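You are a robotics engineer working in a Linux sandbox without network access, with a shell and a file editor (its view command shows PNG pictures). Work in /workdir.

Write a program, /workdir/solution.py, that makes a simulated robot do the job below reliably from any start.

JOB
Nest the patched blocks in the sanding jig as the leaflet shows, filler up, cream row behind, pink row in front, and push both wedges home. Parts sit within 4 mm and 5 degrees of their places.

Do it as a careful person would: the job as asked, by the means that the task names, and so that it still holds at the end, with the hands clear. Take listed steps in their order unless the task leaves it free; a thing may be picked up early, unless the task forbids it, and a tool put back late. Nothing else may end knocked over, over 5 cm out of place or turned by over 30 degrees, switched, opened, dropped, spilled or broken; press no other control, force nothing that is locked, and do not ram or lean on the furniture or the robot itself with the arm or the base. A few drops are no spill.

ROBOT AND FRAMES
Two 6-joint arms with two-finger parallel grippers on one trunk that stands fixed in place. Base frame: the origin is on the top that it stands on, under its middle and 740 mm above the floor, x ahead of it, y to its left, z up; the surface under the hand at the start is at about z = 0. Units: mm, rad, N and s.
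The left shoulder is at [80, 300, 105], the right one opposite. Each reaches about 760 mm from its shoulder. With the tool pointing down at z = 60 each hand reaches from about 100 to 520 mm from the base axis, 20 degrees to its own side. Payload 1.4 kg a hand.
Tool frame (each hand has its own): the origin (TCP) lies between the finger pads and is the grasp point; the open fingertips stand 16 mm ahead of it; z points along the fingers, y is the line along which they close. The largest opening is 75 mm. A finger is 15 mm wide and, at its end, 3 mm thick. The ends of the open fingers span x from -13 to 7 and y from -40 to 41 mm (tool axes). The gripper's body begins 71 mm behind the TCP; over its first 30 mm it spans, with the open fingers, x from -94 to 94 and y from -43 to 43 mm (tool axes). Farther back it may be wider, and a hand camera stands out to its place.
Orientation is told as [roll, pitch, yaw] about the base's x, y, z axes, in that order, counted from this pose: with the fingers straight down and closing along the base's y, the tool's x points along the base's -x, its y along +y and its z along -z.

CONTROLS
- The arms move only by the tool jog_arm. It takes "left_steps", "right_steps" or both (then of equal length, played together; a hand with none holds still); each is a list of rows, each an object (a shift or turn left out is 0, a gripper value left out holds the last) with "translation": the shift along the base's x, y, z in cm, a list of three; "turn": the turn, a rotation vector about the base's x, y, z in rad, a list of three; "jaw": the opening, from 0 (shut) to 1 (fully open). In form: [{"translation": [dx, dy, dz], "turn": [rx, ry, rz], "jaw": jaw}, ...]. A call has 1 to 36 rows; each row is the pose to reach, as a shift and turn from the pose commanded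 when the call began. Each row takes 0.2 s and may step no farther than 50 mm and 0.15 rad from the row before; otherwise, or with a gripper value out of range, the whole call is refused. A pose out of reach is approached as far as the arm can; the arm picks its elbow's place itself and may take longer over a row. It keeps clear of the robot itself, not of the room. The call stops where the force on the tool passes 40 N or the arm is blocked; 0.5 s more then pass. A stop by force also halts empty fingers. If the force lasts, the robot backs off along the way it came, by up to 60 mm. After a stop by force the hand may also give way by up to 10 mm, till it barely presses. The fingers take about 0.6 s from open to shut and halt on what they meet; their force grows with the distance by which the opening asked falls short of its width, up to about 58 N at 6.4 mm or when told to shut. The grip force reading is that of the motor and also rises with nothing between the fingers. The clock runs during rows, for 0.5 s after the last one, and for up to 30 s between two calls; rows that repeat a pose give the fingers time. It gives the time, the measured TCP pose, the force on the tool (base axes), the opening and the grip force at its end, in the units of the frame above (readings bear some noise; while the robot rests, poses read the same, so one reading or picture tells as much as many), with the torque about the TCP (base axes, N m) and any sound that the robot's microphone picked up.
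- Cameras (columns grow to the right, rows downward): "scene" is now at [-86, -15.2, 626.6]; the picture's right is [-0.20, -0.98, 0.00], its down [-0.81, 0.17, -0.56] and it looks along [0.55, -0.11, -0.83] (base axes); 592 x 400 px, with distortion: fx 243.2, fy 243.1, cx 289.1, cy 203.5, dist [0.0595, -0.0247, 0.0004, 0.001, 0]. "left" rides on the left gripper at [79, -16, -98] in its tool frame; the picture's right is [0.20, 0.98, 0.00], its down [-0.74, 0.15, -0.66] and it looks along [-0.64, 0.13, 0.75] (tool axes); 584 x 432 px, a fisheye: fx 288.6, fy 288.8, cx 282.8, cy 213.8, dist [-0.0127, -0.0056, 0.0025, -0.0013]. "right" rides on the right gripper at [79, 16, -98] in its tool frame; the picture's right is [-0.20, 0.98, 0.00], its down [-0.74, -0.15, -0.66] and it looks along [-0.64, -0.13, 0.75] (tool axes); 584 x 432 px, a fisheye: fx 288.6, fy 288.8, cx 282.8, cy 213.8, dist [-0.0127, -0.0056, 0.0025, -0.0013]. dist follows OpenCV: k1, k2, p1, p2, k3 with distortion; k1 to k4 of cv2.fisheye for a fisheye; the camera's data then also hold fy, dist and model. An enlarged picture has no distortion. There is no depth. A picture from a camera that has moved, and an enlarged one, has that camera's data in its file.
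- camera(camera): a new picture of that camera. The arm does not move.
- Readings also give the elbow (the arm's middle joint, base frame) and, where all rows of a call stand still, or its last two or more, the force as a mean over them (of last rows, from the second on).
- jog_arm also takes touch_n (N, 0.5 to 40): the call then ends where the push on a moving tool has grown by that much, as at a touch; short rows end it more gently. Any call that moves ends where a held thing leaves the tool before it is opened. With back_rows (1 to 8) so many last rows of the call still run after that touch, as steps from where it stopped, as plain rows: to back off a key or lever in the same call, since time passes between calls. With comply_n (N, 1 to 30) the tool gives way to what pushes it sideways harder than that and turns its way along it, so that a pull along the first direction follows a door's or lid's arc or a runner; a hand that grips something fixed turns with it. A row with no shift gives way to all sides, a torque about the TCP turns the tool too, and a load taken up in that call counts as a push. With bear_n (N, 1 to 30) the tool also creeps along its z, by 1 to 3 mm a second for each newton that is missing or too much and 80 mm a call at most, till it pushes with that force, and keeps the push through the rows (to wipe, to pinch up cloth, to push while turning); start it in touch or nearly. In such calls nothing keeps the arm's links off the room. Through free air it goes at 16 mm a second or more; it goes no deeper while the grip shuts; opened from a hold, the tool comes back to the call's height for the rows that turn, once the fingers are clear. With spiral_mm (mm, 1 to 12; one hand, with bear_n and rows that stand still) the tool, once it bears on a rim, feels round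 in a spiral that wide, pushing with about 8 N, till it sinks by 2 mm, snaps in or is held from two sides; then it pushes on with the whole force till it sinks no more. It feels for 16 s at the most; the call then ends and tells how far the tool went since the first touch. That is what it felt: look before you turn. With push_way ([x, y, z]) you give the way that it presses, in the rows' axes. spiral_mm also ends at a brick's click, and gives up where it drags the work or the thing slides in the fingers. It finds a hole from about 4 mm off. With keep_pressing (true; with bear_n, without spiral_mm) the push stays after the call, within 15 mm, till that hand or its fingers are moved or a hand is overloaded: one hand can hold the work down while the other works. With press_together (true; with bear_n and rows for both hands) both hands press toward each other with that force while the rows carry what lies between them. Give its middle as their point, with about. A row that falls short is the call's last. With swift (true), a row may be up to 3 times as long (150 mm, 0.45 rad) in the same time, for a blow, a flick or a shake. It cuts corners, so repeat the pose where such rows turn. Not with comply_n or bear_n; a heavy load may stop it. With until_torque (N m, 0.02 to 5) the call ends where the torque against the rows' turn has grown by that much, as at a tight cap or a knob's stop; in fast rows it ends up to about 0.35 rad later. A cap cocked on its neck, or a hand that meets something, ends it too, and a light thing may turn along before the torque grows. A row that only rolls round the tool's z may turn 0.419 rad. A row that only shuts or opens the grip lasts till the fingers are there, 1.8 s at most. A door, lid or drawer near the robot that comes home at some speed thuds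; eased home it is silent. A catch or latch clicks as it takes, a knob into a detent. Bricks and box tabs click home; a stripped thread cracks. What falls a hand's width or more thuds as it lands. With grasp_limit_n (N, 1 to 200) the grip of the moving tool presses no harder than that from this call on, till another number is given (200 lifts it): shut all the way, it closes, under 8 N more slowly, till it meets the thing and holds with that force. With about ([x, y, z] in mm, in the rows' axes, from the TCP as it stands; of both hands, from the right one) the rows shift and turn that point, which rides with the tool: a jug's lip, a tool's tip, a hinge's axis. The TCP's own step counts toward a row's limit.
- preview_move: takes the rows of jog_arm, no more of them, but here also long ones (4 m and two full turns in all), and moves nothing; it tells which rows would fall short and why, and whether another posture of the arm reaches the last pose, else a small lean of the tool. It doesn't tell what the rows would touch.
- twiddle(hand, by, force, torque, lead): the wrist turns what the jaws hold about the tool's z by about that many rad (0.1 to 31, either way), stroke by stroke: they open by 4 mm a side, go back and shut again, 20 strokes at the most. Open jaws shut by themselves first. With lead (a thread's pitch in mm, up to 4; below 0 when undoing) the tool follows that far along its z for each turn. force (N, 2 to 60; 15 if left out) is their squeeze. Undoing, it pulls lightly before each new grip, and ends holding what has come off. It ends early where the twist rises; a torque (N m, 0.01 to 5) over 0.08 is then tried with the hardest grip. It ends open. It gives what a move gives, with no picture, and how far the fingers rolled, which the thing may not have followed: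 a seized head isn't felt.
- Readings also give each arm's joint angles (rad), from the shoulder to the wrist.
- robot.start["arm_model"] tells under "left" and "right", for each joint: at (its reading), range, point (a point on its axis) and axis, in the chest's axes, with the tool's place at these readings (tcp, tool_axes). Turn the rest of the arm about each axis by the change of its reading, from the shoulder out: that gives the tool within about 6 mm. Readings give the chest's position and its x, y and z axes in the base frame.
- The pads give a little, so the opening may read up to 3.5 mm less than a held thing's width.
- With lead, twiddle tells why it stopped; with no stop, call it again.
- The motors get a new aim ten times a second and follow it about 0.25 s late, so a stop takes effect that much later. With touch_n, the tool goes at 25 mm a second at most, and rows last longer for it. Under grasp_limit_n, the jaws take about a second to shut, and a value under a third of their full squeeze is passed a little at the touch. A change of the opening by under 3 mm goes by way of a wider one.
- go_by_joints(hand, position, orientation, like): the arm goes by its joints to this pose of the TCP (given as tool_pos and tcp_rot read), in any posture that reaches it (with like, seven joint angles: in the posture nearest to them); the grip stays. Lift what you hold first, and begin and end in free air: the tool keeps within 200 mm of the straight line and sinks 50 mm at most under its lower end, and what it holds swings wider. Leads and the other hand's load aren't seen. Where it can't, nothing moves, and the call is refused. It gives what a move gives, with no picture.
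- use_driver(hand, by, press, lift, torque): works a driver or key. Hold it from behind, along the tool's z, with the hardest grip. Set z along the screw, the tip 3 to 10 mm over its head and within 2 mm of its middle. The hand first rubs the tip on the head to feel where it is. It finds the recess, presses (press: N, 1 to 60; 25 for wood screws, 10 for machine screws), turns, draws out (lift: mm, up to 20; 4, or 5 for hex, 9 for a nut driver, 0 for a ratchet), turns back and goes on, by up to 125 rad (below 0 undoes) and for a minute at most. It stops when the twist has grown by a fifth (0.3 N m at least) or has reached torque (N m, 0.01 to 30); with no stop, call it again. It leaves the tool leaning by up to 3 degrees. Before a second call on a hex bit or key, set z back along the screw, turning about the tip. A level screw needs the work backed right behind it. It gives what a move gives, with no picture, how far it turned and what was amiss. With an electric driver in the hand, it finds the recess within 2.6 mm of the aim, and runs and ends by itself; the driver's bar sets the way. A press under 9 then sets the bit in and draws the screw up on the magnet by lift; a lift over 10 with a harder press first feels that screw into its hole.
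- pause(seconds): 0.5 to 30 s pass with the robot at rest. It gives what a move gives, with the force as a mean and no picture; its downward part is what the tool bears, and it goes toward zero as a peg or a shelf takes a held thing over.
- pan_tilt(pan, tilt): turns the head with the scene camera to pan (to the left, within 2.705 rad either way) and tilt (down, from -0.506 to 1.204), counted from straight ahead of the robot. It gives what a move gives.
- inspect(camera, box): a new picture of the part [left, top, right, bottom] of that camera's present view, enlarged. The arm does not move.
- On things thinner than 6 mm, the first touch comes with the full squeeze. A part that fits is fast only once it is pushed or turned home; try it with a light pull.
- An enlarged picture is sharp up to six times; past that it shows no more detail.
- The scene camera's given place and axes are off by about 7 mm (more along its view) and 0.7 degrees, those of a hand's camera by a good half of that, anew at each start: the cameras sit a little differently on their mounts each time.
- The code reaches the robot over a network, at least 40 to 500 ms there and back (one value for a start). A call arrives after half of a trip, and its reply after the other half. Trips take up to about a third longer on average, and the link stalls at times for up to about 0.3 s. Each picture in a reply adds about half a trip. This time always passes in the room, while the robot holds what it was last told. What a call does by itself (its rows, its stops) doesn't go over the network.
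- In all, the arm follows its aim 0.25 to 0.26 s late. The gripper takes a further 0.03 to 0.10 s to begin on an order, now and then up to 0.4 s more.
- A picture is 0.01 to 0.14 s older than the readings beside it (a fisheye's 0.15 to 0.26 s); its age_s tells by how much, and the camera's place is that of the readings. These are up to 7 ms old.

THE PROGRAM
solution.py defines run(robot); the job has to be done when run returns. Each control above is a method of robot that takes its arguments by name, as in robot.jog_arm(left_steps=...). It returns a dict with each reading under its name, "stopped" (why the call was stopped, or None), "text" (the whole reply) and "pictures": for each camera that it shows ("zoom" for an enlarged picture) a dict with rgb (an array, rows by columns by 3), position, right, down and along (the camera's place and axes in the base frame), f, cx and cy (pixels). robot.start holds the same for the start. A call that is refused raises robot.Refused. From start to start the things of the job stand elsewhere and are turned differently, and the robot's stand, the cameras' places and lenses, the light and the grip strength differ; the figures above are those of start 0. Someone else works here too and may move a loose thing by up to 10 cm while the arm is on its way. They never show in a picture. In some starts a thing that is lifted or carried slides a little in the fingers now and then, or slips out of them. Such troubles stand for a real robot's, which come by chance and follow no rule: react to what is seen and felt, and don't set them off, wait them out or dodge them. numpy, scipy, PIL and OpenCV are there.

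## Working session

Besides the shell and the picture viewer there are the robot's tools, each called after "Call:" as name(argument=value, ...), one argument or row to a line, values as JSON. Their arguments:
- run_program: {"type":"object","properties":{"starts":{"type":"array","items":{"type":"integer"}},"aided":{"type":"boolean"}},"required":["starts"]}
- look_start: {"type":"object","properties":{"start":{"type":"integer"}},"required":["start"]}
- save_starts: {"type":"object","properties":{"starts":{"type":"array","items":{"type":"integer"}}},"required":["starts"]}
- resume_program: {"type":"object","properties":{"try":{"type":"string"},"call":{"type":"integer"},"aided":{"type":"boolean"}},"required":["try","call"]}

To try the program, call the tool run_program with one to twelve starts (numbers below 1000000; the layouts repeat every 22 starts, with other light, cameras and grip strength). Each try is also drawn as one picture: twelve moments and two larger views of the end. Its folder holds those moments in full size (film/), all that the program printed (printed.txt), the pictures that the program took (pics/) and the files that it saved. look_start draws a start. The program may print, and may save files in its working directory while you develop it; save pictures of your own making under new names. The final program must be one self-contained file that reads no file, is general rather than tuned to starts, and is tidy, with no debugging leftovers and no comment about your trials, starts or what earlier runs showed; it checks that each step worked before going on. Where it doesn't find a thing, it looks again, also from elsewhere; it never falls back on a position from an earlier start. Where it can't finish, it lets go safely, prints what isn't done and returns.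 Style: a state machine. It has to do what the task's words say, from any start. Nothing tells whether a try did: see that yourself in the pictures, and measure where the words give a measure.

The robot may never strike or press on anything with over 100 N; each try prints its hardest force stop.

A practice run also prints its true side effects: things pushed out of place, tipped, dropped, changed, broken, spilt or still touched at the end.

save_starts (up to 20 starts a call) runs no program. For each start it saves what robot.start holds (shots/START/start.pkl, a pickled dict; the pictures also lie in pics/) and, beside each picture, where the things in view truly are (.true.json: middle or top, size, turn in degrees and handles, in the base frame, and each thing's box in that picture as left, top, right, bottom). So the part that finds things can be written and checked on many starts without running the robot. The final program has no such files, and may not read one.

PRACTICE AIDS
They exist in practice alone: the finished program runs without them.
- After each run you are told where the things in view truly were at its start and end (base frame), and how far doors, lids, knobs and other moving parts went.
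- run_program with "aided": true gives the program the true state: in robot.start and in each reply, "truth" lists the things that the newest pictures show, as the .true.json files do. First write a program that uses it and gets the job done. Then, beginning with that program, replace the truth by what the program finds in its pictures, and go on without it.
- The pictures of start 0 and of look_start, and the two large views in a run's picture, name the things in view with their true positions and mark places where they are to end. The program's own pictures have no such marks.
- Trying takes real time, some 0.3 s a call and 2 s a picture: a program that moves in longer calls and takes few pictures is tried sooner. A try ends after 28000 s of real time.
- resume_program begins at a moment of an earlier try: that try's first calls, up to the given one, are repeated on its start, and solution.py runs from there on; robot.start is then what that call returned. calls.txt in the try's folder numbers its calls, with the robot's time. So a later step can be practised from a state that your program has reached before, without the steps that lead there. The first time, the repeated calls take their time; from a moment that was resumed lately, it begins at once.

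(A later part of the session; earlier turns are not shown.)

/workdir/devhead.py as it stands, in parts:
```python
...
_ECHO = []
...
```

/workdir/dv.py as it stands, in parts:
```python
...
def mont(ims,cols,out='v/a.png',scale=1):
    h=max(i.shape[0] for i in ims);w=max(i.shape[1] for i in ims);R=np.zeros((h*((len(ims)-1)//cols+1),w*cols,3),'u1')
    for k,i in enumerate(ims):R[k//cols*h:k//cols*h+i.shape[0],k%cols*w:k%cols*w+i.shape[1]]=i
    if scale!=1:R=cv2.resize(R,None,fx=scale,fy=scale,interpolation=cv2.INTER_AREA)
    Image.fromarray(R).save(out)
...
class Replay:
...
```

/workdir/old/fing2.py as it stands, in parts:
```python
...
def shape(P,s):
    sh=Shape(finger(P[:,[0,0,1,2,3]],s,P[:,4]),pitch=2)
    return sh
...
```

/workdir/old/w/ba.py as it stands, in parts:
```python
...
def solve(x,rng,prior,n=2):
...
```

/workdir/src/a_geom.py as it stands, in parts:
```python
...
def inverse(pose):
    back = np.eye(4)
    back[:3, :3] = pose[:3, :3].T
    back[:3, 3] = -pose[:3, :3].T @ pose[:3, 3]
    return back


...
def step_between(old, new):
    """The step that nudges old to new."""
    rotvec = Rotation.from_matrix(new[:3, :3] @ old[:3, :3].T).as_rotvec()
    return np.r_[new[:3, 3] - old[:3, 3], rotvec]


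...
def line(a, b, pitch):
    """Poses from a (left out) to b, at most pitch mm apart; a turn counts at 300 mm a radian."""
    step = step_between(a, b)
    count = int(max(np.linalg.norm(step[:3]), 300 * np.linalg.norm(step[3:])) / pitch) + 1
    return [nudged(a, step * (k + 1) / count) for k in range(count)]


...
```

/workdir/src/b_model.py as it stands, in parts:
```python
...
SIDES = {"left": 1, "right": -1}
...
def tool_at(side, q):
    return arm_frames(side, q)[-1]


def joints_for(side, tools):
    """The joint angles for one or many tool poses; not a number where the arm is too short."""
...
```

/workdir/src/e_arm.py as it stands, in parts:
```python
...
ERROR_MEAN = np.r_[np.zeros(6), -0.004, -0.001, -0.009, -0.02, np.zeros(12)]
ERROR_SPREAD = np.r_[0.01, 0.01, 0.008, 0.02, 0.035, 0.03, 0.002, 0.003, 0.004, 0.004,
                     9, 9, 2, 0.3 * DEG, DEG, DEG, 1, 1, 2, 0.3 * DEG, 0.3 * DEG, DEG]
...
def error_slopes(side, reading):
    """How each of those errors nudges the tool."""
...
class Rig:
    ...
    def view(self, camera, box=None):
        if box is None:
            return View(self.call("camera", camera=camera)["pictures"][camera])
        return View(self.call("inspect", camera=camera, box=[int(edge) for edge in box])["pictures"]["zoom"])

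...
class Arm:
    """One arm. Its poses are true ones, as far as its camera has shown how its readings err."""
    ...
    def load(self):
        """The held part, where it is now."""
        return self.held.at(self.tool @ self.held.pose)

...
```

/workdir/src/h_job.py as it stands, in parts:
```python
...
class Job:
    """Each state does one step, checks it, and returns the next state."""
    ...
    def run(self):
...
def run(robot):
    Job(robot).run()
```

```bash
cd /workdir && sed -n 1,150p runs/012_start0/trace.txt | cut -c1-210 | grep -v " part " | sed 's/  */ /g'
```

```text
[0] STATE calibrate
[1] send left 3 30 {} None [ 0.1 -0.5 0. 0. -0.11 -0.06] [-0.09 -0.22 0.03] 30.10
[3] send left 3 75.00 {} None [0.1 0. 0. 0. 0. 0. ] [-0.09 0.09 -0.08] 74.40
[4] mount left 1.00 [-2.1 -1.87 -0.52 -0.14 -0.14 -0.05]
[5] send right 3 30 {} None [-0.1 0. 0. -0. -0.11 0. ] [-0.16 -0.06 0.16] 30.20
[7] send right 3 75.00 {} None [-0.1 0. 0. -0. -0.11 0. ] [-0.02 0.03 -0.11] 74.80
[8] mount right 0.98 [-1.33 0.81 1.04 -0.3 -0.12 0.18]
[8] STATE survey
[9] send left 35 75.00 {} None [ 1.56 0.59 0.73 0.15 -0.17 0.14] [-0.1 -0.3 1. ] 74.40
[10] send right 35 75.00 {} None [ 0.56 0.71 0.83 -0.22 -0.09 0.15] [0.2 0.2 0.3] 74.80
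[12] jig [476.38 -39.06 -0.58] 1.00 [-6.05 7.45 4.93 -0.36 -0.17 -0.37]
[12] leaflet [155.78 -64.65 -1.94] [np.float64(0.83), np.float64(0.87), np.float64(0.78), np.float64(0.61), np.float64(0.46)]
[20] STATE train
[21] send left 30 None {} None [-1.27 0.17 -0.48 0.03 0.19 0.12] [ 1. -2.4 1.2] 74.40
[22] locate left 0.97 1105.29 [-0.99 7.28 1.53 1.23 -0.49 0.19] exp [11.52 11.29 5.36] left [0.23 0.32 0.29 0.05 0.07 0.03]
[23] send left 10 None {} None [ 0.07 0.36 0.65 0.06 -0.28 -0.35] [-1.2 2.5 -0.7] 74.40
[24] locate left 0.97 1170.08 [-0.46 1.25 -0.43 0.3 -0.14 0.15] exp [2.49 1.53 1.32] left [0.19 0.36 0.2 0.03 0.06 0.03]
[25] send left 16 None {} None [-0.09 -0.29 -0.95 0.12 0.19 0.62] [ 1.1 -0.6 -0.7] 74.40
[26] locate left 0.96 924.89 [ 0.14 -2.15 0.33 0.03 -0.07 -0.16] exp [1.46 1.84 1.44] left [0.21 0.25 0.16 0.07 0.04 0.04]
[27] send left 35 75.00 {} None [ 0.68 0.71 -0.76 -0.14 -0.18 -0.33] [ 0.4 -0.9 -0.3] 74.40
[28] send right 29 None {} None [-0.59 -0.99 0.03 0.09 0.07 0.05] [ 1.4 1.3 -0.1] 74.80
[29] locate right 0.96 1190.95 [-4.31 8.45 1.18 -0.08 -2.85 1.5 ] exp [11.15 11.24 4.91] left [0.19 0.28 0.26 0.04 0.06 0.03]
[30] send right 10 None {} None [ 0.25 -0.69 0.11 -0.15 -0.07 -0.43] [-2.5 -1.3 -1.5] 74.80
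[31] locate right 0.94 817.24 [ 0.4 -1.96 -0.73 -0.09 -0.25 0.07] exp [1.52 2.41 1.56] left [0.29 0.24 0.16 0.07 0.06 0.04]
[32] send right 16 None {} None [ 0.23 -0.96 -0.32 -0.05 0.06 0.14] [2.1 1.6 0.6] 74.80
[33] locate right 0.96 1022.74 [ 1.84 -1.27 -0.51 -0.16 -0.05 -0.26] exp [1.71 1.46 1.04] left [0.21 0.32 0.26 0.04 0.07 0.03]
[33] STATE choose
[33] PLAN middle bar direct right [-240.87 26.99 93.38] [-47.5 0. 90. ] [ 1.02 336.49 24.78 0.6 -0. -0.17] [ 0.61 450.04 42.78 0.95 0. -0.17]
[33] STATE approach
[34] send right 21 75.00 {} None [-0.21 -0.89 1.36 0.05 -0.27 -0.21] [ 0.6 -0.9 1.5] 74.80
[35] locate right 0.96 561.30 [ 2.57 -0.26 0.1 0.22 -0.12 -0.22] exp [2.02 1.62 0.96] left [0.18 0.29 0.15 0.08 0.04 0.06]
[35] track bar [-240.95 27.41 93.4 ] [-0.07 0.43 0.02] 1.00 84.08
[35] STATE grasp
[36] send right 5 36.00 {} None [ 0.06 -0.64 0.81 0.06 -0.16 -0.06] [-1. 0. 1.2] 35.80
[37] send right 5 None {'touch_n': 12.0} None [-0.21 -0.26 1.11 0.18 -0.16 -0.01] [0.8 0.5 2. ] 35.80
[38] send right 2 None {} None [-0.21 -0.36 1.01 0.07 -0.16 -0.01] [ 0.11 -0.23 1. ] 35.80
[39] send right 2 None {} None [ 0.15 0.08 0.75 0.18 0.02 -0.13] [-1.7 -2.4 -0.7] 35.80
[40] send right 3 0 {'grasp_limit_n': 40.0} None [-0.25 -0.12 0.25 0.13 -0.09 -0.04] [ 0.16 -0.2 0.39] 19.50
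[41] send right 9 None {} None [-0.17 0.2 -2.3 -0.06 0.18 -0.12] [ 0.2 0.9 -2.4] 19.50
[42] held 1.00 1 [-0. 0.16 0.45 0.05 -0.35 0.14]
[42] STATE carry
[43] send right 11 None {} None [ 0.17 0.08 0.59 -0.18 0.01 0.13] [-3.7 -2.8 -1.9] 19.50
[43] STATE seat
[44] held 1.00 1 [-0. -0.04 -0.1 -0.01 0.07 -0.03]
[44] locate right 0.93 512.11 [-0.37 -0.28 -1.05 -0.11 -0.05 -0.02] exp [1.19 1.36 1.12] left [0.19 0.27 0.19 0.06 0.05 0.05]
[45] send right 3 None {} None [-0.26 0.87 0.33 0.48 0.28 0.12] [-0.2 0.1 -0.1] 19.50
[46] send right 2 None {} None [-1.29 0.22 -1.08 0.07 0.37 0.33] [2.4 2.1 0. ] 19.50
[47] send right 2 None {} None [-1.13 -0.47 -2.27 -0.04 0.28 0.22] [ 4. 2.1 -0.2] 19.50
[48] send right 2 None {} None [-0.19 0.09 -1.02 0.01 -0.16 0.11] [-1.8 -1.6 -2. ] 19.50
[49] send right 11 None {'touch_n': 12.0} None [-0. -0.22 0.54 -0.13 0.12 -0.35] [3.9 3.6 3. ] 19.50
[50] held 1.00 1 [ 0.05 0.06 0.15 0. 0.1 -0.04]
[50] locate right 0.95 415.90 [-0.79 1.07 -0.59 -0.13 0.03 0.2 ] exp [1.06 1.14 0.78] left [0.17 0.25 0.13 0.05 0.05 0.06]
[50] SEAT 0 [-0.71 0.78 -0.64 -0.28 0.19 -0.1 ]
[51] send right 3 33 {} None [-0.2 -0.02 0.24 -0.25 0.12 -0.06] [1.93 1.39 1.11] 33.50
[52] send right 5 None {} None [ 0.39 0.09 1.2 0.16 -0.35 -0.06] [-3.7 -2.4 -1.5] 33.50
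[52] STATE check
[53] locate right 0.93 562.06 [-0.39 0.43 0.02 0.04 0.05 0.17] exp [1.03 1.05 0.71] left [0.2 0.28 0.19 0.06 0.04 0.04]
[53] track bar [-48.36 -0.49 90.01] [-0.17 -1.27 0.11] 1.00 84.17
[53] track bar [-48.36 -0.7 90.01] [ 0. -0.21 0. ] 1.00 83.20
[53] STATE choose
[53] PLAN cream block 1 from the left direct left [-141.2 380.36 -102.06] [-18. 124.65 90. ] [ 0.15 282.07 39.13 -1.94 0. 0.17] [ -0.49 453.16 57.13 2.05 0. 0.17]
[53] STATE approach
[54] send right 36 75.00 {} None [ 0.16 0.41 -1.15 0.11 -0.18 0.18] [-2.4 -2.5 0.8] 74.90
[55] send right 2 75.00 {} None [ 0.24 0.53 -1.12 0.06 -0.13 0.21] [-1.3 -0.3 0.3] 74.90
[56] send left 36 75.00 {} None [-1.12 -0.18 0.99 -0.21 0.1 0.35] [0.5 0.9 0.4] 74.40
[57] send left 2 75.00 {} None [-1.57 -0.45 0.71 -0.19 0.21 0.26] [ 0.1 -0.4 1.3] 74.40
[58] locate left 0.99 452.58 [ 2.13 1.14 0.48 -0.19 -0.13 0.17] exp [2.23 1.49 1.2 ] left [0.44 0.5 0.27 0.17 0.11 0.05]
[58] track cream [-141.14 380.36 -102.01] [ 0.06 -0. 0.05] 1.00 46.20
[58] STATE grasp
[59] send left 5 51.80 {} None [-0.65 0.2 1.03 -0.12 0.13 0.11] [-0.4 0.3 1.2] 51.70
[60] send left 5 None {'touch_n': 12.0} None [-0.99 0.03 0.95 -0.12 0.13 0.11] [-0.3 -0.6 0.6] 51.70
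[61] send left 2 None {} None [-1.09 0.03 0.85 -0.12 0.13 0.11] [-0.07 0.13 0.93] 51.70
[62] send left 2 None {} None [-1.18 -0.33 -0.1 -0.27 0.37 0.12] [-1.1 -0.1 -0.1] 51.70
[63] send left 2 None {} None [-0.96 -0.59 -0.54 -0.25 0.35 0.1 ] [1.4 0.2 0.3] 51.70
[64] send left 3 0 {'grasp_limit_n': 40.0} None [-0.36 0.51 0.16 -0.19 0.1 0.29] [-0.14 0.09 0.06] 35.30
[65] send left 8 None {} None [ 0.32 0.73 -1.09 0.08 -0.27 0.16] [-0.7 -0.1 -0.9] 35.30
[66] held 0.98 1 [ 0.62 0.46 -0.02 0.1 0.33 -0.2 ]
[66] STATE carry
[67] send left 36 None {} None [-0.51 0.92 -0.77 0.3 0.32 -0.25] [ 2.1 0.5 -0.8] 35.30
[68] send left 25 None {} None [-0.46 -0.04 -0.2 -0.23 -0.08 0.11] [-3.8 0.9 -3.4] 35.30
[68] STATE seat
[69] held 0.89 1 [ 0.17 0.12 -0.14 0. 0.04 0.05]
[69] locate left 0.96 539.75 [ 0.4 -1.25 0.72 -0.07 0.01 0.03] exp [1.73 1.71 1.15] left [0.2 0.42 0.26 0.12 0.05 0.05]
[69] track bar [-48.15 0.14 89.89] [ 0.22 0.84 -0.12] 0.95 81.60
[69] entry [ 1. -0. -0.] [-2. -4. 0.] 3.00
[70] send left 2 None {} None [-0.86 0.4 -0.19 0.06 0.03 0.18] [-4.2 2. -2.1] 35.30
[71] send left 2 None {} None [-0.72 0.62 0.52 0.12 -0.17 0.4 ] [-1.9 0.5 -1.3] 35.30
[72] send left 2 None {} None [ 1.02 0.52 0.63 0.3 -0.04 0.32] [-3.9 1.6 -1.1] 35.30
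[73] send left 2 None {} None [-0.54 1.3 -2.34 0.48 0.44 0.29] [ 2.5 -1.5 -0.9] 35.30
[74] send left 11 None {'touch_n': 12.0} None [-0.31 -0.21 1.82 0.06 0.03 0.18] [-0.4 0.1 -0.3] 35.30
[75] held 1.00 1 [-0.06 0.01 0.04 -0.01 0.01 -0.01]
[75] locate left 0.95 447.80 [-0.95 -2.13 0.08 -0.06 0.06 -0.15] exp [1.2 1.19 0.77] left [0.18 0.34 0.2 0.11 0.05 0.06]
[75] track bar [-47.64 -0.01 90.32] [ 0.51 -0.16 0.43] 0.77 89.10
[75] SEAT 0 [-1.37 -2. 0.98 0. 0.07 0.01]
[76] send left 3 48.80 {} None [-0.71 0.49 1.12 0.06 0.08 0.28] [ 0.95 -0.46 0.61] 49.10
[77] send left 5 None {} None [ 0.05 -0.06 -1.71 -0. 0. -0. ] [ 0.2 0.5 -2. ] 49.10
[77] STATE check
[78] locate left 0.96 515.16 [-0.26 -0.79 -0.49 0.03 0.15 -0.11] exp [1.08 1.07 0.71] left [0.21 0.41 0.24 0.11 0.05 0.05]
[78] track bar [-47.91 0.2 90.23] [-0.27 0.21 -0.1 ] 0.93 104.14
[78] track cream [-19.47 122.72 89.99] [-0.11 0.07 -0.02] 1.00 46.20
[78] track cream [-19.47 122.72 89.99] [0. 0. 0.] 1.00 46.20
[78] STATE choose
[78] PLAN cream block 2 from the left direct left [-240.16 285.07 -109.21] [-18. 75.35 -90. ] [ -0.25 186.83 39.55 -1.67 0. -0.35] [ -0.57 475.32 57.55 -1.01 -0. -0.35]
[78] STATE approach
[79] send left 32 75.00 {} None [-1.28 0.83 0.2 0.22 0.39 0.24] [-0.5 0.4 0.6] 75.20
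[80] locate left 0.99 594.28 [ 0.2 1.51 -0.23 0.03 -0.02 0.07] exp [1.11 1.32 0.85] left [0.21 0.18 0.23 0.06 0.05 0.04]
[80] track cream [-240.34 285.13 -109.32] [-0.18 0.06 -0.11] 1.00 79.30
[80] STATE grasp
[81] send left 5 51.80 {} None [-0.6 0.09 0.8 0.09 0.08 0.03] [-1.3 0.1 0. ] 51.90
[82] send left 5 None {'touch_n': 12.0} None [-0.34 -0.18 0.72 0.07 0.03 0.05] [-0.8 0.1 0.4] 51.90
[83] send left 2 None {} None [-0.44 -0.18 0.62 0.09 0.08 0.03] [-0.28 0.41 0.89] 51.90
[84] send left 3 0 {'grasp_limit_n': 40.0} None [-0.14 -0.08 0.22 0.07 0.03 0.05] [-0.28 0.13 0. ] 34.70
[85] send left 8 None {} None [-0.22 0.02 -0.74 -0.02 -0.05 0.09] [-0.1 0.7 -1.7] 34.70
[86] held 0.96 1 [ 0.09 0.01 -0.06 -0.26 0.7 0.16]
[86] STATE carry
[87] send left 18 None {} None [-0.8 0.29 -1.95 0.07 0.53 -0.4 ] [ 5. -2.5 1. ] 34.70
[87] STATE seat
[88] held 0.99 1 [ 0.02 -0.05 -0.02 -0.01 -0.05 -0.1 ]
[88] locate left 0.96 655.45 [ 0.28 1.28 -0.42 -0.02 0.15 0.26] exp [1.21 1.24 0.76] left [0.21 0.21 0.15 0.04 0.05 0.03]
[88] track bar [-48.02 0.2 89.95] [-0.12 0. -0.28] 1.00 52.22
[88] track cream [-19.38 122.69 90.22] [ 0.09 -0.04 0.23] 1.00 82.19
[88] entry [ 0. -6. 0.] [-2. -1. 0.] 2.02
[89] send left 2 None {} None [-1.23 0.4 0.65 -0.16 0.33 -0.18] [-3.1 1.5 -1.1] 34.70
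[90] send left 2 None {} None [-0.93 0.81 0.82 -0.04 0.38 -0.24] [-3.3 2.6 -2.5] 34.70
[91] send left 11 None {'touch_n': 12.0} None [-0.65 -0.64 1.08 -0.01 0.07 0.44] [ 4.1 -3.5 3.4] 34.70
[92] held 0.77 8 [ 0.03 0.02 -0.03 0.04 -0.04 0.07]
[92] locate left 0.96 585.48 [-1.57 -1.52 0.04 -0.08 -0.02 -0.11] exp [1.05 1.08 0.69] left [0.18 0.16 0.12 0.04 0.05 0.04]
[92] track bar [-48.12 0.2 89.94] [-0.09 0. -0. ] 0.94 49.00
[92] track cream [-19.48 123.38 90.2 ] [-0.09 0.69 -0.02] 1.00 68.10
[92] SEAT 0 [-2.11 -2.83 0.58 -0.09 -0.08 0.03]
[93] send left 7 None {} None [ 0.57 -0.08 0.32 -0.18 -0.26 -0.01] [-4.6 2.5 -2. ] 34.70
[94] held 1.00 1 [ 0.12 -0.06 -0.13 0.01 0.15 -0.04]
[94] locate left 0.94 640.60 [-0.6 -0.26 0.52 -0.04 0.01 -0. ] exp [1.02 1.02 0.67] left [0.22 0.22 0.15 0.04 0.05 0.04]
[94] track bar [-47.97 0.2 89.97] [ 0.15 -0. 0.03] 1.00 53.95
```

View /workdir/runs/012_start0/film.png

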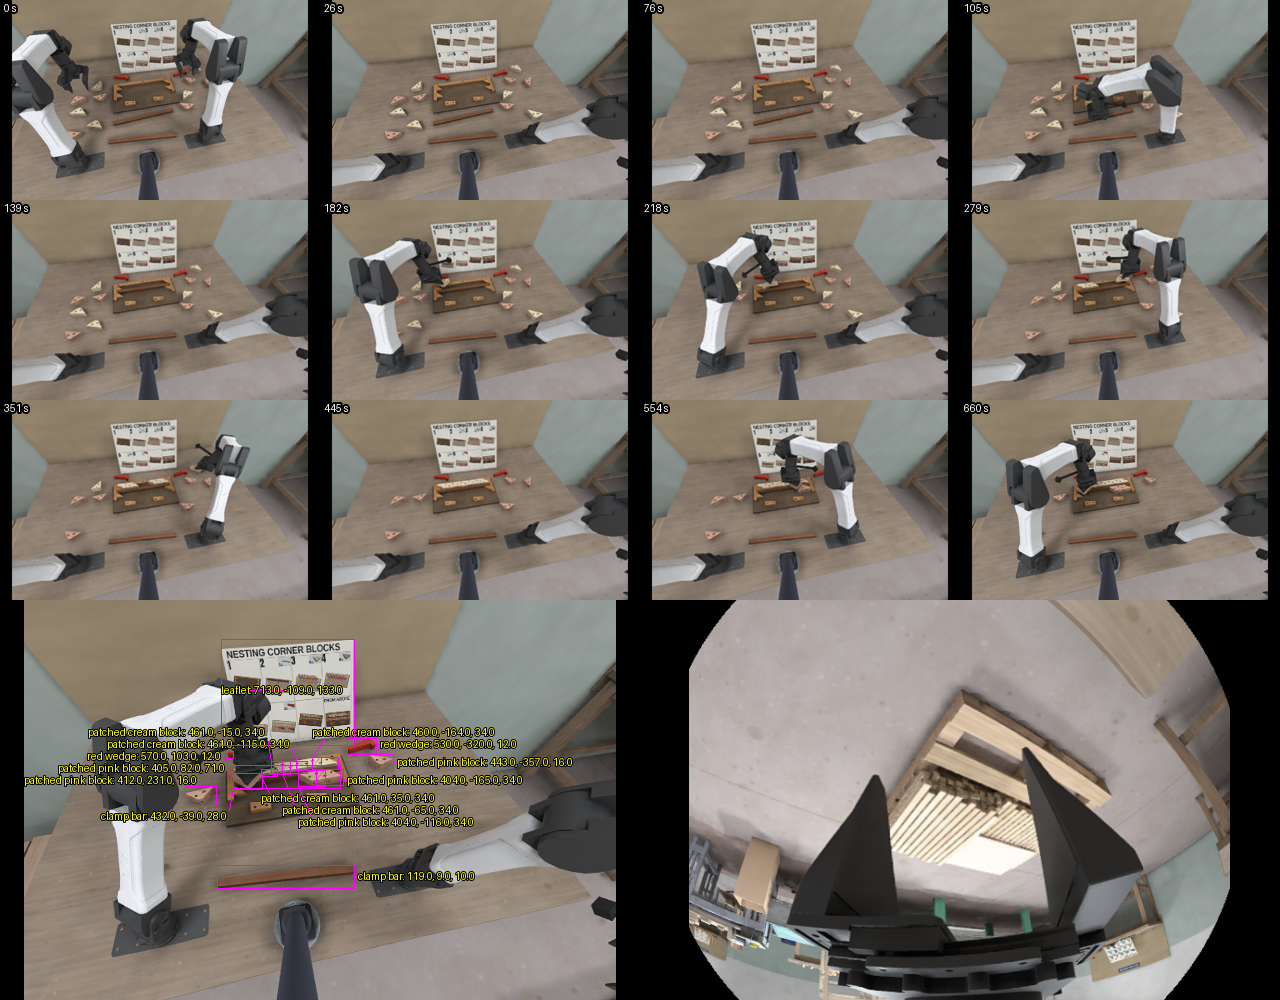

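```bash
cd /workdir && grep -E "SEAT|PLAN|entry|touch_n" runs/012_start0/trace.txt | cut -c1-200 | sed 's/  */ /g' | grep -v "send [a-z]* 5 " | tail -62; tail -42 runs/012_start0/trace.txt | cut -c1-200 | sed 's/  */ /g' | head -32; grep -E "part |jig|leaf" runs/012_start2/trace.txt | head -22
```

```text
[33] PLAN middle bar direct right [-240.87 26.99 93.38] [-47.5 0. 90. ] [ 1.02 336.49 24.78 0.6 -0. -0.17] [ 0.61 450.04 42.78 0.95 0. -0.17]
[49] send right 11 None {'touch_n': 12.0} None [-0. -0.22 0.54 -0.13 0.12 -0.35] [3.9 3.6 3. ] 19.50
[50] SEAT 0 [-0.71 0.78 -0.64 -0.28 0.19 -0.1 ]
[53] PLAN cream block 1 from the left direct left [-141.2 380.36 -102.06] [-18. 124.65 90. ] [ 0.15 282.07 39.13 -1.94 0. 0.17] [ -0.49 453.16 57.13 2.05 0. 0.17]
[69] entry [ 1. -0. -0.] [-2. -4. 0.] 3.00
[74] send left 11 None {'touch_n': 12.0} None [-0.31 -0.21 1.82 0.06 0.03 0.18] [-0.4 0.1 -0.3] 35.30
[75] SEAT 0 [-1.37 -2. 0.98 0. 0.07 0.01]
[78] PLAN cream block 2 from the left direct left [-240.16 285.07 -109.21] [-18. 75.35 -90. ] [ -0.25 186.83 39.55 -1.67 0. -0.35] [ -0.57 475.32 57.55 -1.01 -0. -0.35]
[88] entry [ 0. -6. 0.] [-2. -1. 0.] 2.02
[91] send left 11 None {'touch_n': 12.0} None [-0.65 -0.64 1.08 -0.01 0.07 0.44] [ 4.1 -3.5 3.4] 34.70
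[92] SEAT 0 [-2.11 -2.83 0.58 -0.09 -0.08 0.03]
[94] entry [ 0.5 -6. 0. ] [-2. -0. 0.] 2.51
[97] send left 11 None {'touch_n': 12.0} None [-0.04 -0.82 1.68 -0.33 0.11 0.06] [-3.7 1.4 -1. ] 34.70
[98] SEAT 1 [-0.61 -1.65 1.02 -0.38 0.21 0.08]
[101] PLAN cream block 6 from the left direct right [-138.44 -253.7 -64.97] [ -18. -124.65 -90. ] [ 0.03 275.34 38.88 -1.18 0. 0.09] [ 0.33 420.06 56.88 -1.91 -0. 0.09]
[116] entry [ 1.5 0. -0. ] [-1.5 0.5 0. ] 3.00
[120] send right 11 None {'touch_n': 12.0} None [-1.1 -0.42 1.35 -0.05 -0.12 -0.09] [-0.4 0.5 0.5] 35.20
[121] SEAT 0 [-1.74 -0.07 0.5 -0.29 -0.09 -0.01]
[124] PLAN cream block 5 from the left direct right [-312.65 -360.89 61.42] [-18. -75.35 90. ] [ -0.77 139.1 38.88 -1.31 -0. 0.09] [ 0.44 439.07 56.88 -2.02 -0. 0.09]
[134] entry [ 1. 1. -0.] [-2. 0. 0.] 3.00
[139] send right 11 None {'touch_n': 12.0} None [-1.18 0.73 1.85 0.52 -0.07 -0.37] [-2.9 -0.9 -0.2] 35.20
[140] SEAT 0 [-1.74 2.5 1.54 0.44 -0.05 -0.27]
[142] entry [ 1. -0. -0.] [-2. 0. 0.] 3.00
[145] send right 11 None {'touch_n': 12.0} None [-1.26 1.03 2.87 0.59 0.06 0.15] [-0.9 0.7 3.7] 35.20
[146] SEAT 1 [-1.4 1.76 2.61 0.86 0.08 0.18]
[149] PLAN cream block 4 from the left direct right [ 80.54 -409.57 -130.29] [-18. -26.05 -90. ] [ -0.3 513.83 39.26 -1.98 0. 0.35] [ 0.53 460.95 57.26 -2.11 -0. 0.35]
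[160] entry [ 0.5 6. -0. ] [-2. 0.5 0. ] 2.15
[163] send right 11 None {'touch_n': 12.0} None [-0.47 1.01 1.83 0.12 -0.06 -0.18] [-2.9 -1.1 0.1] 35.20
[164] SEAT 0 [-1.7 2.6 1.76 -0.04 0.01 0.12]
[166] entry [ 0.5 6. -0. ] [-2. 0.5 0. ] 2.15
[171] send right 11 None {'touch_n': 12.0} None [-0.98 -0.02 0.64 -0.19 0.2 -0.28] [-2.4 0.5 -1.1] 35.20
[172] SEAT 1 [-1.9 0.86 0.15 -0.25 0.24 -0.2 ]
[175] PLAN cream block 3 from the left direct left [ 28.54 288.86 137.14] [-18. 24.85 90. ] [ -0.1 445.56 39.49 -0.65 -0. -0.44] [ -0.66 503.56 57.49 -0.92 -0. -0.44]
[188] entry [ 4. -1.5 -0. ] [-1.5 -1.5 0. ] 3.00
[193] send left 12 None {'touch_n': 12.0} None [-1.3 0.42 2.12 0.03 0.05 -0.1 ] [-0.3 -0.6 0.3] 34.90
[194] SEAT 0 [-1.82 -0.63 1.46 0.5 -0.24 -0.27]
[197] PLAN cream block 6 from the left direct right [ -20.01 -127.6 -90.19] [ -18. -124.65 -90. ] [ 0.33 417.19 56.88 -1.91 0. 0.09] [ 0.33 420.06 56.88 -1.91 -0. 0.09]
[211] entry [ 1. -6. 0.] [-2. 0.5 0. ] 2.94
[214] send right 12 None {'touch_n': 12.0} None [-1.12 0.13 1.08 -0.06 0.2 0.02] [-3.1 -1.1 -1.2] 35.30
[215] SEAT 0 [-1.87 0.1 0.46 -0.3 0.32 0.01]
[218] PLAN pink block 6 from the left direct right [-231.09 -227.6 73.8 ] [ -74. -124.65 -90. ] [ 0.19 185.75 38.5 1.09 0. -0. ] [ 0.39 368.19 56.5 -1.97 -0. 0. ]
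[228] entry [-5. -0. 0.] [-3. 0.5 0. ] 3.00
[233] send right 11 None {'touch_n': 12.0} None [-1.52 0.06 0.8 -0.26 0.03 -0.1 ] [-2.8 -0.9 0.8] 35.40
[234] SEAT 0 [-2.53 0.83 -0.02 -0.48 0.1 0.04]
[237] PLAN pink block 5 from the left direct right [ -65.78 -430.68 -29.48] [-74. -75.35 90. ] [ -0.45 382.77 38.95 -0.07 0. -0.09] [ 0.49 387.9 56.95 1.07 0. -0.09]
[250] entry [-4.5 6. -0. ] [-3. 2.5 -0. ] 2.31
[255] send right 11 None {'touch_n': 12.0} None [-1.39 -1.23 1.73 0.03 0.2 -0.18] [-0.2 0. 1.2] 35.10
[256] SEAT 0 [-1.77 -0.17 1.14 0.33 0.15 -0.04]
[259] PLAN pink block 1 from the left direct left [-52.94 401.36 -64.92] [-74. 124.65 90. ] [ 0.16 373.49 38.95 1.84 -0. -0.09] [ -0.55 403.34 56.95 -1.03 -0. -0.09]
[272] entry [-5.5 0. 0. ] [-3. -6. 0.] 3.00
[277] send left 12 None {'touch_n': 12.0} None [-1.51 -2.26 1.75 -0.57 0.41 0.17] [ 0.9 -4.1 6. ] 35.10
[278] SEAT 0 [-3.3 -4.99 1.08 -0.6 0.33 -0.15]
[280] entry [-5.5 0. 0. ] [-3. -6. 0.] 3.00
[285] send left 12 None {'touch_n': 12.0} None [-1.68 -2.18 1.46 -0.01 0.3 0.19] [ 2.3 -2.9 4. ] 35.10
[286] SEAT 1 [-2.88 -3.37 1.09 -0.17 0.32 0.12]
[288] entry [-5. 0. 0.] [-3. -6. 0.] 3.00
[292] send left 13 None {'touch_n': 12.0} None [-1.76 -1.67 1.26 -0.24 0.42 0.22] [ 0.1 -4.4 5.7] 35.10
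[293] SEAT 2 [-3.19 -3.28 1.07 -0.25 0.34 -0.05]
[295] entry [-5. 0. 0.] [-2.5 -5.5 0. ] 3.00
[300] send left 12 None {'touch_n': 12.0} None [-1.23 -1.67 1.42 -0.46 0.15 0.11] [ 0.5 -3.6 4.9] 35.10
[301] SEAT 3 [-2.13 -3.23 0.98 -0.53 0.08 -0.07]
[288] held 0.96 1 [-0.03 0.03 -0.04 0.01 0.07 -0.03]
[288] locate left 0.97 503.85 [ 0.05 0.24 -0.36 -0.09 0.02 0.02] exp [0.93 0.94 0.62] left [0.25 0.32 0.29 0.12 0.05 0.06]
[288] track bar [-47.98 0.36 90.04] [-0.01 -0.08 -0.07] 0.96 60.73
[288] track cream [-17.89 124.39 89.93] [ 0.09 -0.08 -0.06] 0.97 111.50
[288] track cream [-19.13 76.61 -90.44] [ 0.04 -0.06 -0.08] 0.86 38.90
[288] track cream [-19.58 -26.2 -89.7 ] [-0.31 0.48 0.26] 0.92 25.16
[288] track pink [-75.95 -76.34 90.41] [-0.16 -0.55 0.3 ] 1.00 13.19
[288] entry [-5. 0. 0.] [-3. -6. 0.] 3.00
[289] send left 2 None {} None [-0.74 0.34 -1.56 -0.18 0.41 0.11] [ 3.1 -1.5 0.1] 35.10
[290] send left 2 None {} None [ 0.14 -0.41 -1. -0.19 0.31 0.05] [-1.6 1.7 -0.6] 35.10
[291] send left 2 None {} None [ 0.28 -0.69 -1.07 -0.09 0.32 0.08] [ 2.3 -0.6 0.3] 35.10
[292] send left 13 None {'touch_n': 12.0} None [-1.76 -1.67 1.26 -0.24 0.42 0.22] [ 0.1 -4.4 5.7] 35.10
[293] held 0.92 1 [ 0.05 -0.02 0.03 -0.04 -0.05 0.03]
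[293] locate left 0.97 453.22 [-1.15 -1.31 0.21 -0.05 -0.01 -0.23] exp [0.94 0.94 0.62] left [0.22 0.22 0.27 0.12 0.05 0.06]
[293] track bar [-47.86 0.63 90.11] [0.12 0.27 0.07] 0.94 54.29
[293] track cream [-17.97 124.48 90. ] [-0.08 0.09 0.07] 0.97 108.00
[293] track cream [-19.08 76.51 -90.42] [ 0.05 -0.1 0.03] 0.96 25.90
[293] SEAT 2 [-3.19 -3.28 1.07 -0.25 0.34 -0.05]
[294] send left 7 None {} None [ 0.71 -0.55 -1.53 -0.12 -0.11 -0.1 ] [-0.6 1.2 -1.1] 35.10
[295] held 0.98 1 [-0.04 0. -0.03 0.04 0.03 -0.02]
[295] locate left 0.95 508.84 [-0.02 0.29 -0.27 0.02 0.02 0.01] exp [0.93 0.93 0.62] left [0.24 0.31 0.28 0.12 0.05 0.06]
[295] track bar [-47.88 0.55 90. ] [-0.02 -0.08 -0.1 ] 0.93 61.17
[295] track cream [-17.92 124.39 89.98] [ 0.05 -0.09 -0.02] 0.99 108.00
[295] track cream [-19.17 76.67 -90.38] [-0.04 0.06 0.06] 0.85 38.90
[295] track cream [-19.67 -26.32 -89.9 ] [-0.4 0.37 0.05] 0.91 24.50
[295] track pink [-75.96 -76.48 90.24] [-0.18 -0.69 0.13] 1.00 13.19
[295] entry [-5. 0. 0.] [-2.5 -5.5 0. ] 3.00
[296] send left 2 None {} None [-0.6 -0.06 -1.39 -0.17 0.42 -0.04] [ 3.8 -2.1 1. ] 35.10
[297] send left 2 None {} None [-1.38 -0.3 -1.38 -0.22 0.32 -0.18] [ 0.8 0.1 -0.2] 35.10
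[298] send left 2 None {} None [-0.79 -0.34 -0.88 -0.4 0.17 -0.16] [-1. 1.7 -0.4] 35.10
[299] send left 2 None {} None [-0.11 -0.81 0.41 -0.34 -0.1 -0.29] [-0.8 1.7 0.3] 35.10
[300] send left 12 None {'touch_n': 12.0} None [-1.23 -1.67 1.42 -0.46 0.15 0.11] [ 0.5 -3.6 4.9] 35.10
[12] jig [463.56 163.5   -0.26] 1.00 [-21.23   1.81   4.09  -0.2   -0.88  -0.46]
[12] leaflet [105.5  -89.17  -0.43] [np.float64(0.79), np.float64(0.91), np.float64(0.64), np.float64(0.68), np.float64(0.4)]
[21] part bar [-310.19   -5.83   98.41] 0.00 0.98 444.61
[21] part bar [-206.23  -43.78   91.03] 0.00 1.00 397.80
[21] part wedge [  22.18 -268.82  -97.29] 0.00 1.00 275.98
[21] part wedge [  72.07  198.28 -130.97] 0.00 0.99 111.01
[21] part cream [-116.76 -250.92  -94.32] 0.00 0.99 376.72
[21] part pink [ -50.01 -268.76   72.1 ] 0.00 0.98 385.85
[21] part pink [-132.69  262.11 -132.16] 0.00 0.99 253.50
[21] part cream [ -40.37 -407.4   -89.83] 0.00 0.99 249.80
[21] part pink [-231.59 -298.44  -98.92] 0.00 0.99 246.64
[21] part cream [-261.12  275.21  -99.13] 0.00 0.98 265.29
[21] part pink [  60.84  334.46 -105.02] 0.00 0.99 239.42
[21] part cream [-320.31 -340.     93.42] 0.00 0.98 230.57
[21] part pink [-208.19 -411.08  -21.55] 0.00 0.99 223.90
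[21] part cream [-52.48 267.31  93.1 ] 0.00 0.95 246.08
[21] part cream [-128.19  455.68  104.03] 0.00 1.00 102.87
[21] part pink [-146.2   250.43 -132.16] 18.00 0.96 253.18
[21] part None [-130.17 -248.76  -94.38] 18.00 0.85 370.85
```

```bash
cd /workdir && cat > t_back.py <<'EOF'
from dv import *
import e_arm
devhead._ECHO.clear();D=[]
s0=Arm.send;l0=Arm.locate
def send(s,rows,opening=None,**o):
    r=s0(s,rows,opening,**o);D.append(('send',s.name,rows,s.reading,s.force,r));return r
def locate(s,view,*a):
    ok=l0(s,view,*a);D.append(('look',s.name,view.pose@inverse(s.mount),s.reading,s.aim,bool(s.held),len(devhead._LOG)-1,s.force));return ok
Arm.send=send;Arm.locate=locate
try: Job(Replay(sys.argv[1])).run()
except End: pass
pickle.dump(D,open(sys.argv[2],'wb'));print(len(D))
EOF
time python3 t_back.py runs/012_start0 back0.pkl
```

```text
trouble in seat: the pink block 1 from the left doesn't go in
not done: pink block 1 from the left, pink block 2 from the left, pink block 3 from the left, pink block 4 from the left, front bar, left wedge, right wedge
270
real	1m10.865s
user	1m8.861s
sys	0m0.936s
```

```bash
cd /workdir && cat > t_back2.py <<'EOF'
from dv import *
D=pickle.load(open(sys.argv[1],'rb'))
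for name,side in SIDES.items():
    traj=[];obs=[]
    for d in D:
        if d[1]!=name: continue
        if d[0]=='send':
            qf=joints_for(side,d[3]);Q=[joints_for(side,r) for r in d[2]]
            traj.append((Q,qf,d[4]))
        else: obs.append((len(traj),d))
    def play(w,dead):
        b=np.zeros(6);q=traj[0][1].copy();out=[]
        for Q,qf,_ in traj:
            for r in Q[:-2]+[qf]:
                n=qf if r is qf else np.clip(q,r-dead,r+dead);b=np.clip(b+(n-q)/w,-1,1);q=n
            out.append(b.copy())
        return out
    E=np.array([joints_for(side,d[4])-joints_for(side,d[3]) for k,d in obs]);print(name,'aim-read q (mrad): std',E.std(0)*1e3,'max',abs(E).max(0)*1e3)
    W=np.array([1,1,1,300,300,300])
    def fit(extra,label):
        A=[];y=[]
        for i,(k,d) in enumerate(obs):
            S=error_slopes(side,d[3]);x=extra(i,k,d)
            A.append(W[:,None]*np.hstack([S*ERROR_SPREAD,S[:,:6]*x*0.01]));y.append(W*(step_between(d[3],d[2])-S@ERROR_MEAN))
        A=np.vstack(A);y=np.concatenate(y);x=np.linalg.solve(A.T@A+0.3*np.eye(A.shape[1]),A.T@y);r=(y-A@x).reshape(-1,6)
        print(label,'res',r.std(0)/W*U,'coef mrad',x[-6:]*10);return r
    fit(lambda i,k,d:0,'none')
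    fit(lambda i,k,d:E[i]/0.003,'lag ')
    for w in (0.0005,0.001,0.002,0.004):
        B=play(w,np.array([1.5,2,2,3,3,3])*1e-3);fit(lambda i,k,d:B[k-1],'play%.4f'%w)
    F=[]
    for Q,qf,f in traj:
        J=error_slopes(side,tool_at(side,qf))[:3,:6];F.append(np.r_[J.T@f/1000,(Q[-1]-qf)*1e3])
    F=np.array(F);print('torque per mrad',[round(np.polyfit(F[:,6+j],F[:,j],1)[0],3) for j in range(3)],[round(np.corrcoef(F[:,6+j],F[:,j])[0,1],2) for j in range(3)])
EOF
python3 t_back2.py back0.pkl; python3 - <<'EOF'
import pickle
L=pickle.load(open('/workdir/runs/012_start0/log.pkl','rb'))
import numpy as np
for k in ('jog_arm','camera','inspect'):
    d=[(L[i][3]-L[i-1][3],L[i][4]-L[i-1][4]) for i in range(1,len(L)) if L[i][0]==k];print(k,len(d),np.sum(d,0))
print(L[64][2]['text']);print([(i,round(L[i][2]['t']-L[i-1][2]['t'],1),round(L[i][3]-L[i-1][3],1)) for i in (37,38,39,40,41,46,47,49,55,56,57,60,61,64,68,74)])
EOF
```

```text
left aim-read q (mrad): std [1.4  4.01 6.44 6.42 3.9  4.12] max [ 5.1  10.84 16.51 11.21 11.9  10.74]
none res [0.58 0.73 0.3  0.05 0.05 0.11] coef mrad [0. 0. 0. 0. 0. 0.]
lag  res [0.54 0.59 0.22 0.05 0.05 0.09] coef mrad [-1.98 -0.42 -0.26 -0.11 -0.61  0.53]
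play0.0005 res [0.37 0.47 0.26 0.05 0.05 0.09] coef mrad [-1.65 -0.2  -0.27 -0.05  0.29 -0.11]
play0.0010 res [0.37 0.46 0.26 0.05 0.05 0.09] coef mrad [-1.64 -0.23 -0.29 -0.05  0.24 -0.31]
play0.0020 res [0.36 0.45 0.25 0.05 0.05 0.09] coef mrad [-1.81 -0.31 -0.3  -0.07  0.35 -0.43]
play0.0040 res [0.4  0.49 0.24 0.05 0.05 0.08] coef mrad [-1.72 -0.45 -0.32 -0.06  0.25 -0.49]
torque per mrad [np.float64(-0.067), np.float64(0.024), np.float64(-0.028)] [np.float64(-0.32), np.float64(0.15), np.float64(-0.24)]
right aim-read q (mrad): std [1.61 4.24 4.77 4.36 3.75 3.54] max [ 4.09 10.3  11.92  8.85 11.    8.94]
none res [0.38 0.57 0.24 0.07 0.07 0.09] coef mrad [0. 0. 0. 0. 0. 0.]
lag  res [0.37 0.56 0.2  0.07 0.07 0.09] coef mrad [ 0.39 -0.3  -0.26 -0.29 -0.09  0.48]
play0.0005 res [0.26 0.47 0.21 0.07 0.06 0.08] coef mrad [-1.23 -0.47 -0.44 -0.41  0.08 -0.77]
play0.0010 res [0.26 0.45 0.2  0.07 0.06 0.07] coef mrad [-1.32 -0.55 -0.43 -0.48  0.   -0.64]
play0.0020 res [0.25 0.41 0.2  0.07 0.06 0.07] coef mrad [-1.56 -0.55 -0.33 -0.48 -0.22 -0.85]
play0.0040 res [0.28 0.43 0.22 0.07 0.06 0.08] coef mrad [-1.47 -0.42 -0.16 -0.33 -0.38 -1.01]
torque per mrad [np.float64(0.022), np.float64(-0.016), np.float64(-0.005)] [np.float64(0.14), np.float64(-0.15), np.float64(-0.04)]
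jog_arm 216 [716.57641435  63.17505214]
camera 77 [170.43976068   1.60588956]
inspect 9 [17.52195191  3.25658972]
t: 160.2
left_tool_pos: [340.2, 338.5, 37.8]
left_tcp_rot: [0.013, 0.173, -1.792]
left_wrist_force: [0.0, 0.4, 0.3]
left_mean force: [-0.14, 0.09, 0.06]
left_torque: [-0.02, 0.0, -0.03]
left_opening: 35.3
left_grasp_force: 34.5
left_joint angles: [0.119, 0.04, 0.0, 2.182, 0.89, 1.742, -1.677]
left_elbow: [87.3, 296.4, 368.4]
right_tool_pos: [-165.7, -534.2, 127.5]
right_tcp_rot: [0.023, -0.129, -2.421]
right_wrist_force: [-0.7, -0.4, -0.1]
right_mean force: [-0.51, -0.4, 0.22]
right_torque: [0.01, 0.0, 0.0]
right_opening: 74.9
right_grasp_force: 0.1
right_joint angles: [-2.354, 0.251, 0.0, 1.518, 1.243, 1.557, 0.065]
right_elbow: [-0.1, -362.1, 360.2]
left joints allow a turn about the tool's z of: [0.349, -4.014]
chest position: [-0.0, -0.1, 105.0]
chest axes: [[1.0, 0.0, 0.0], [0.0, 1.0, 0.0], [0.0, 0.0, 1.0]]
head pan, tilt: [-0.202, 0.977]
[(37, 2.0, 1.6), (38, 1.3, 1.0), (39, 1.2, 1.6), (40, 2.1, 2.0), (41, 2.7, 3.0), (46, 1.3, 2.1), (47, 1.3, 1.5), (49, 3.5, 4.4), (55, 1.3, 1.5), (56, 8.5, 7.0), (57, 1.3, 1.5), (60, 2.0, 1.4), (61, 1.2, 0.9), (64, 2.1, 1.8), (68, 5.9, 8.2), (74, 3.2, 4.1)]
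```

```bash
cd /workdir && cat > t_back3.py <<'EOF'
from dv import *
D=pickle.load(open(sys.argv[1],'rb'));ims=[]
for name,side in SIDES.items():
    S=[d for d in D if d[1]==name and d[0]=='send'];X=[];Y=[];N=[]
    for a,b in zip(S,S[1:]):
        Q=np.array([joints_for(side,a[3])]+[joints_for(side,r) for r in b[2]]);e=Q[-1]-joints_for(side,b[3])
        # last travel of each joint before the end
        t=np.zeros(6)
        for j in range(6):
            d=Q[-1,j]-Q[:,j];k=np.flatnonzero(abs(d)>0.02);t[j]=d[k[-1]] if len(k) else d[0]
        X.append(t);Y.append(e);N.append(len(b[2]))
    X=np.array(X)*1e3;Y=np.array(Y)*1e3
    for j in range(6):
        im=np.full((200,260,3),255,'u1');cv2.line(im,(130,0),(130,200),(200,200,200));cv2.line(im,(0,100),(260,100),(200,200,200))
        for x,y,n in zip(X[:,j],Y[:,j],N): cv2.circle(im,(int(130+np.clip(x,-30,30)*4),int(100-y*6)),2,(255,0,0) if n>14 else (0,0,255) if n>3 else (0,160,0),-1)
        cv2.rectangle(im,(0,0),(259,199),(0,0,0));ims.append(im)
mont(ims,6)
EOF
python3 t_back3.py back0.pkl
```

```text
(no output)
```

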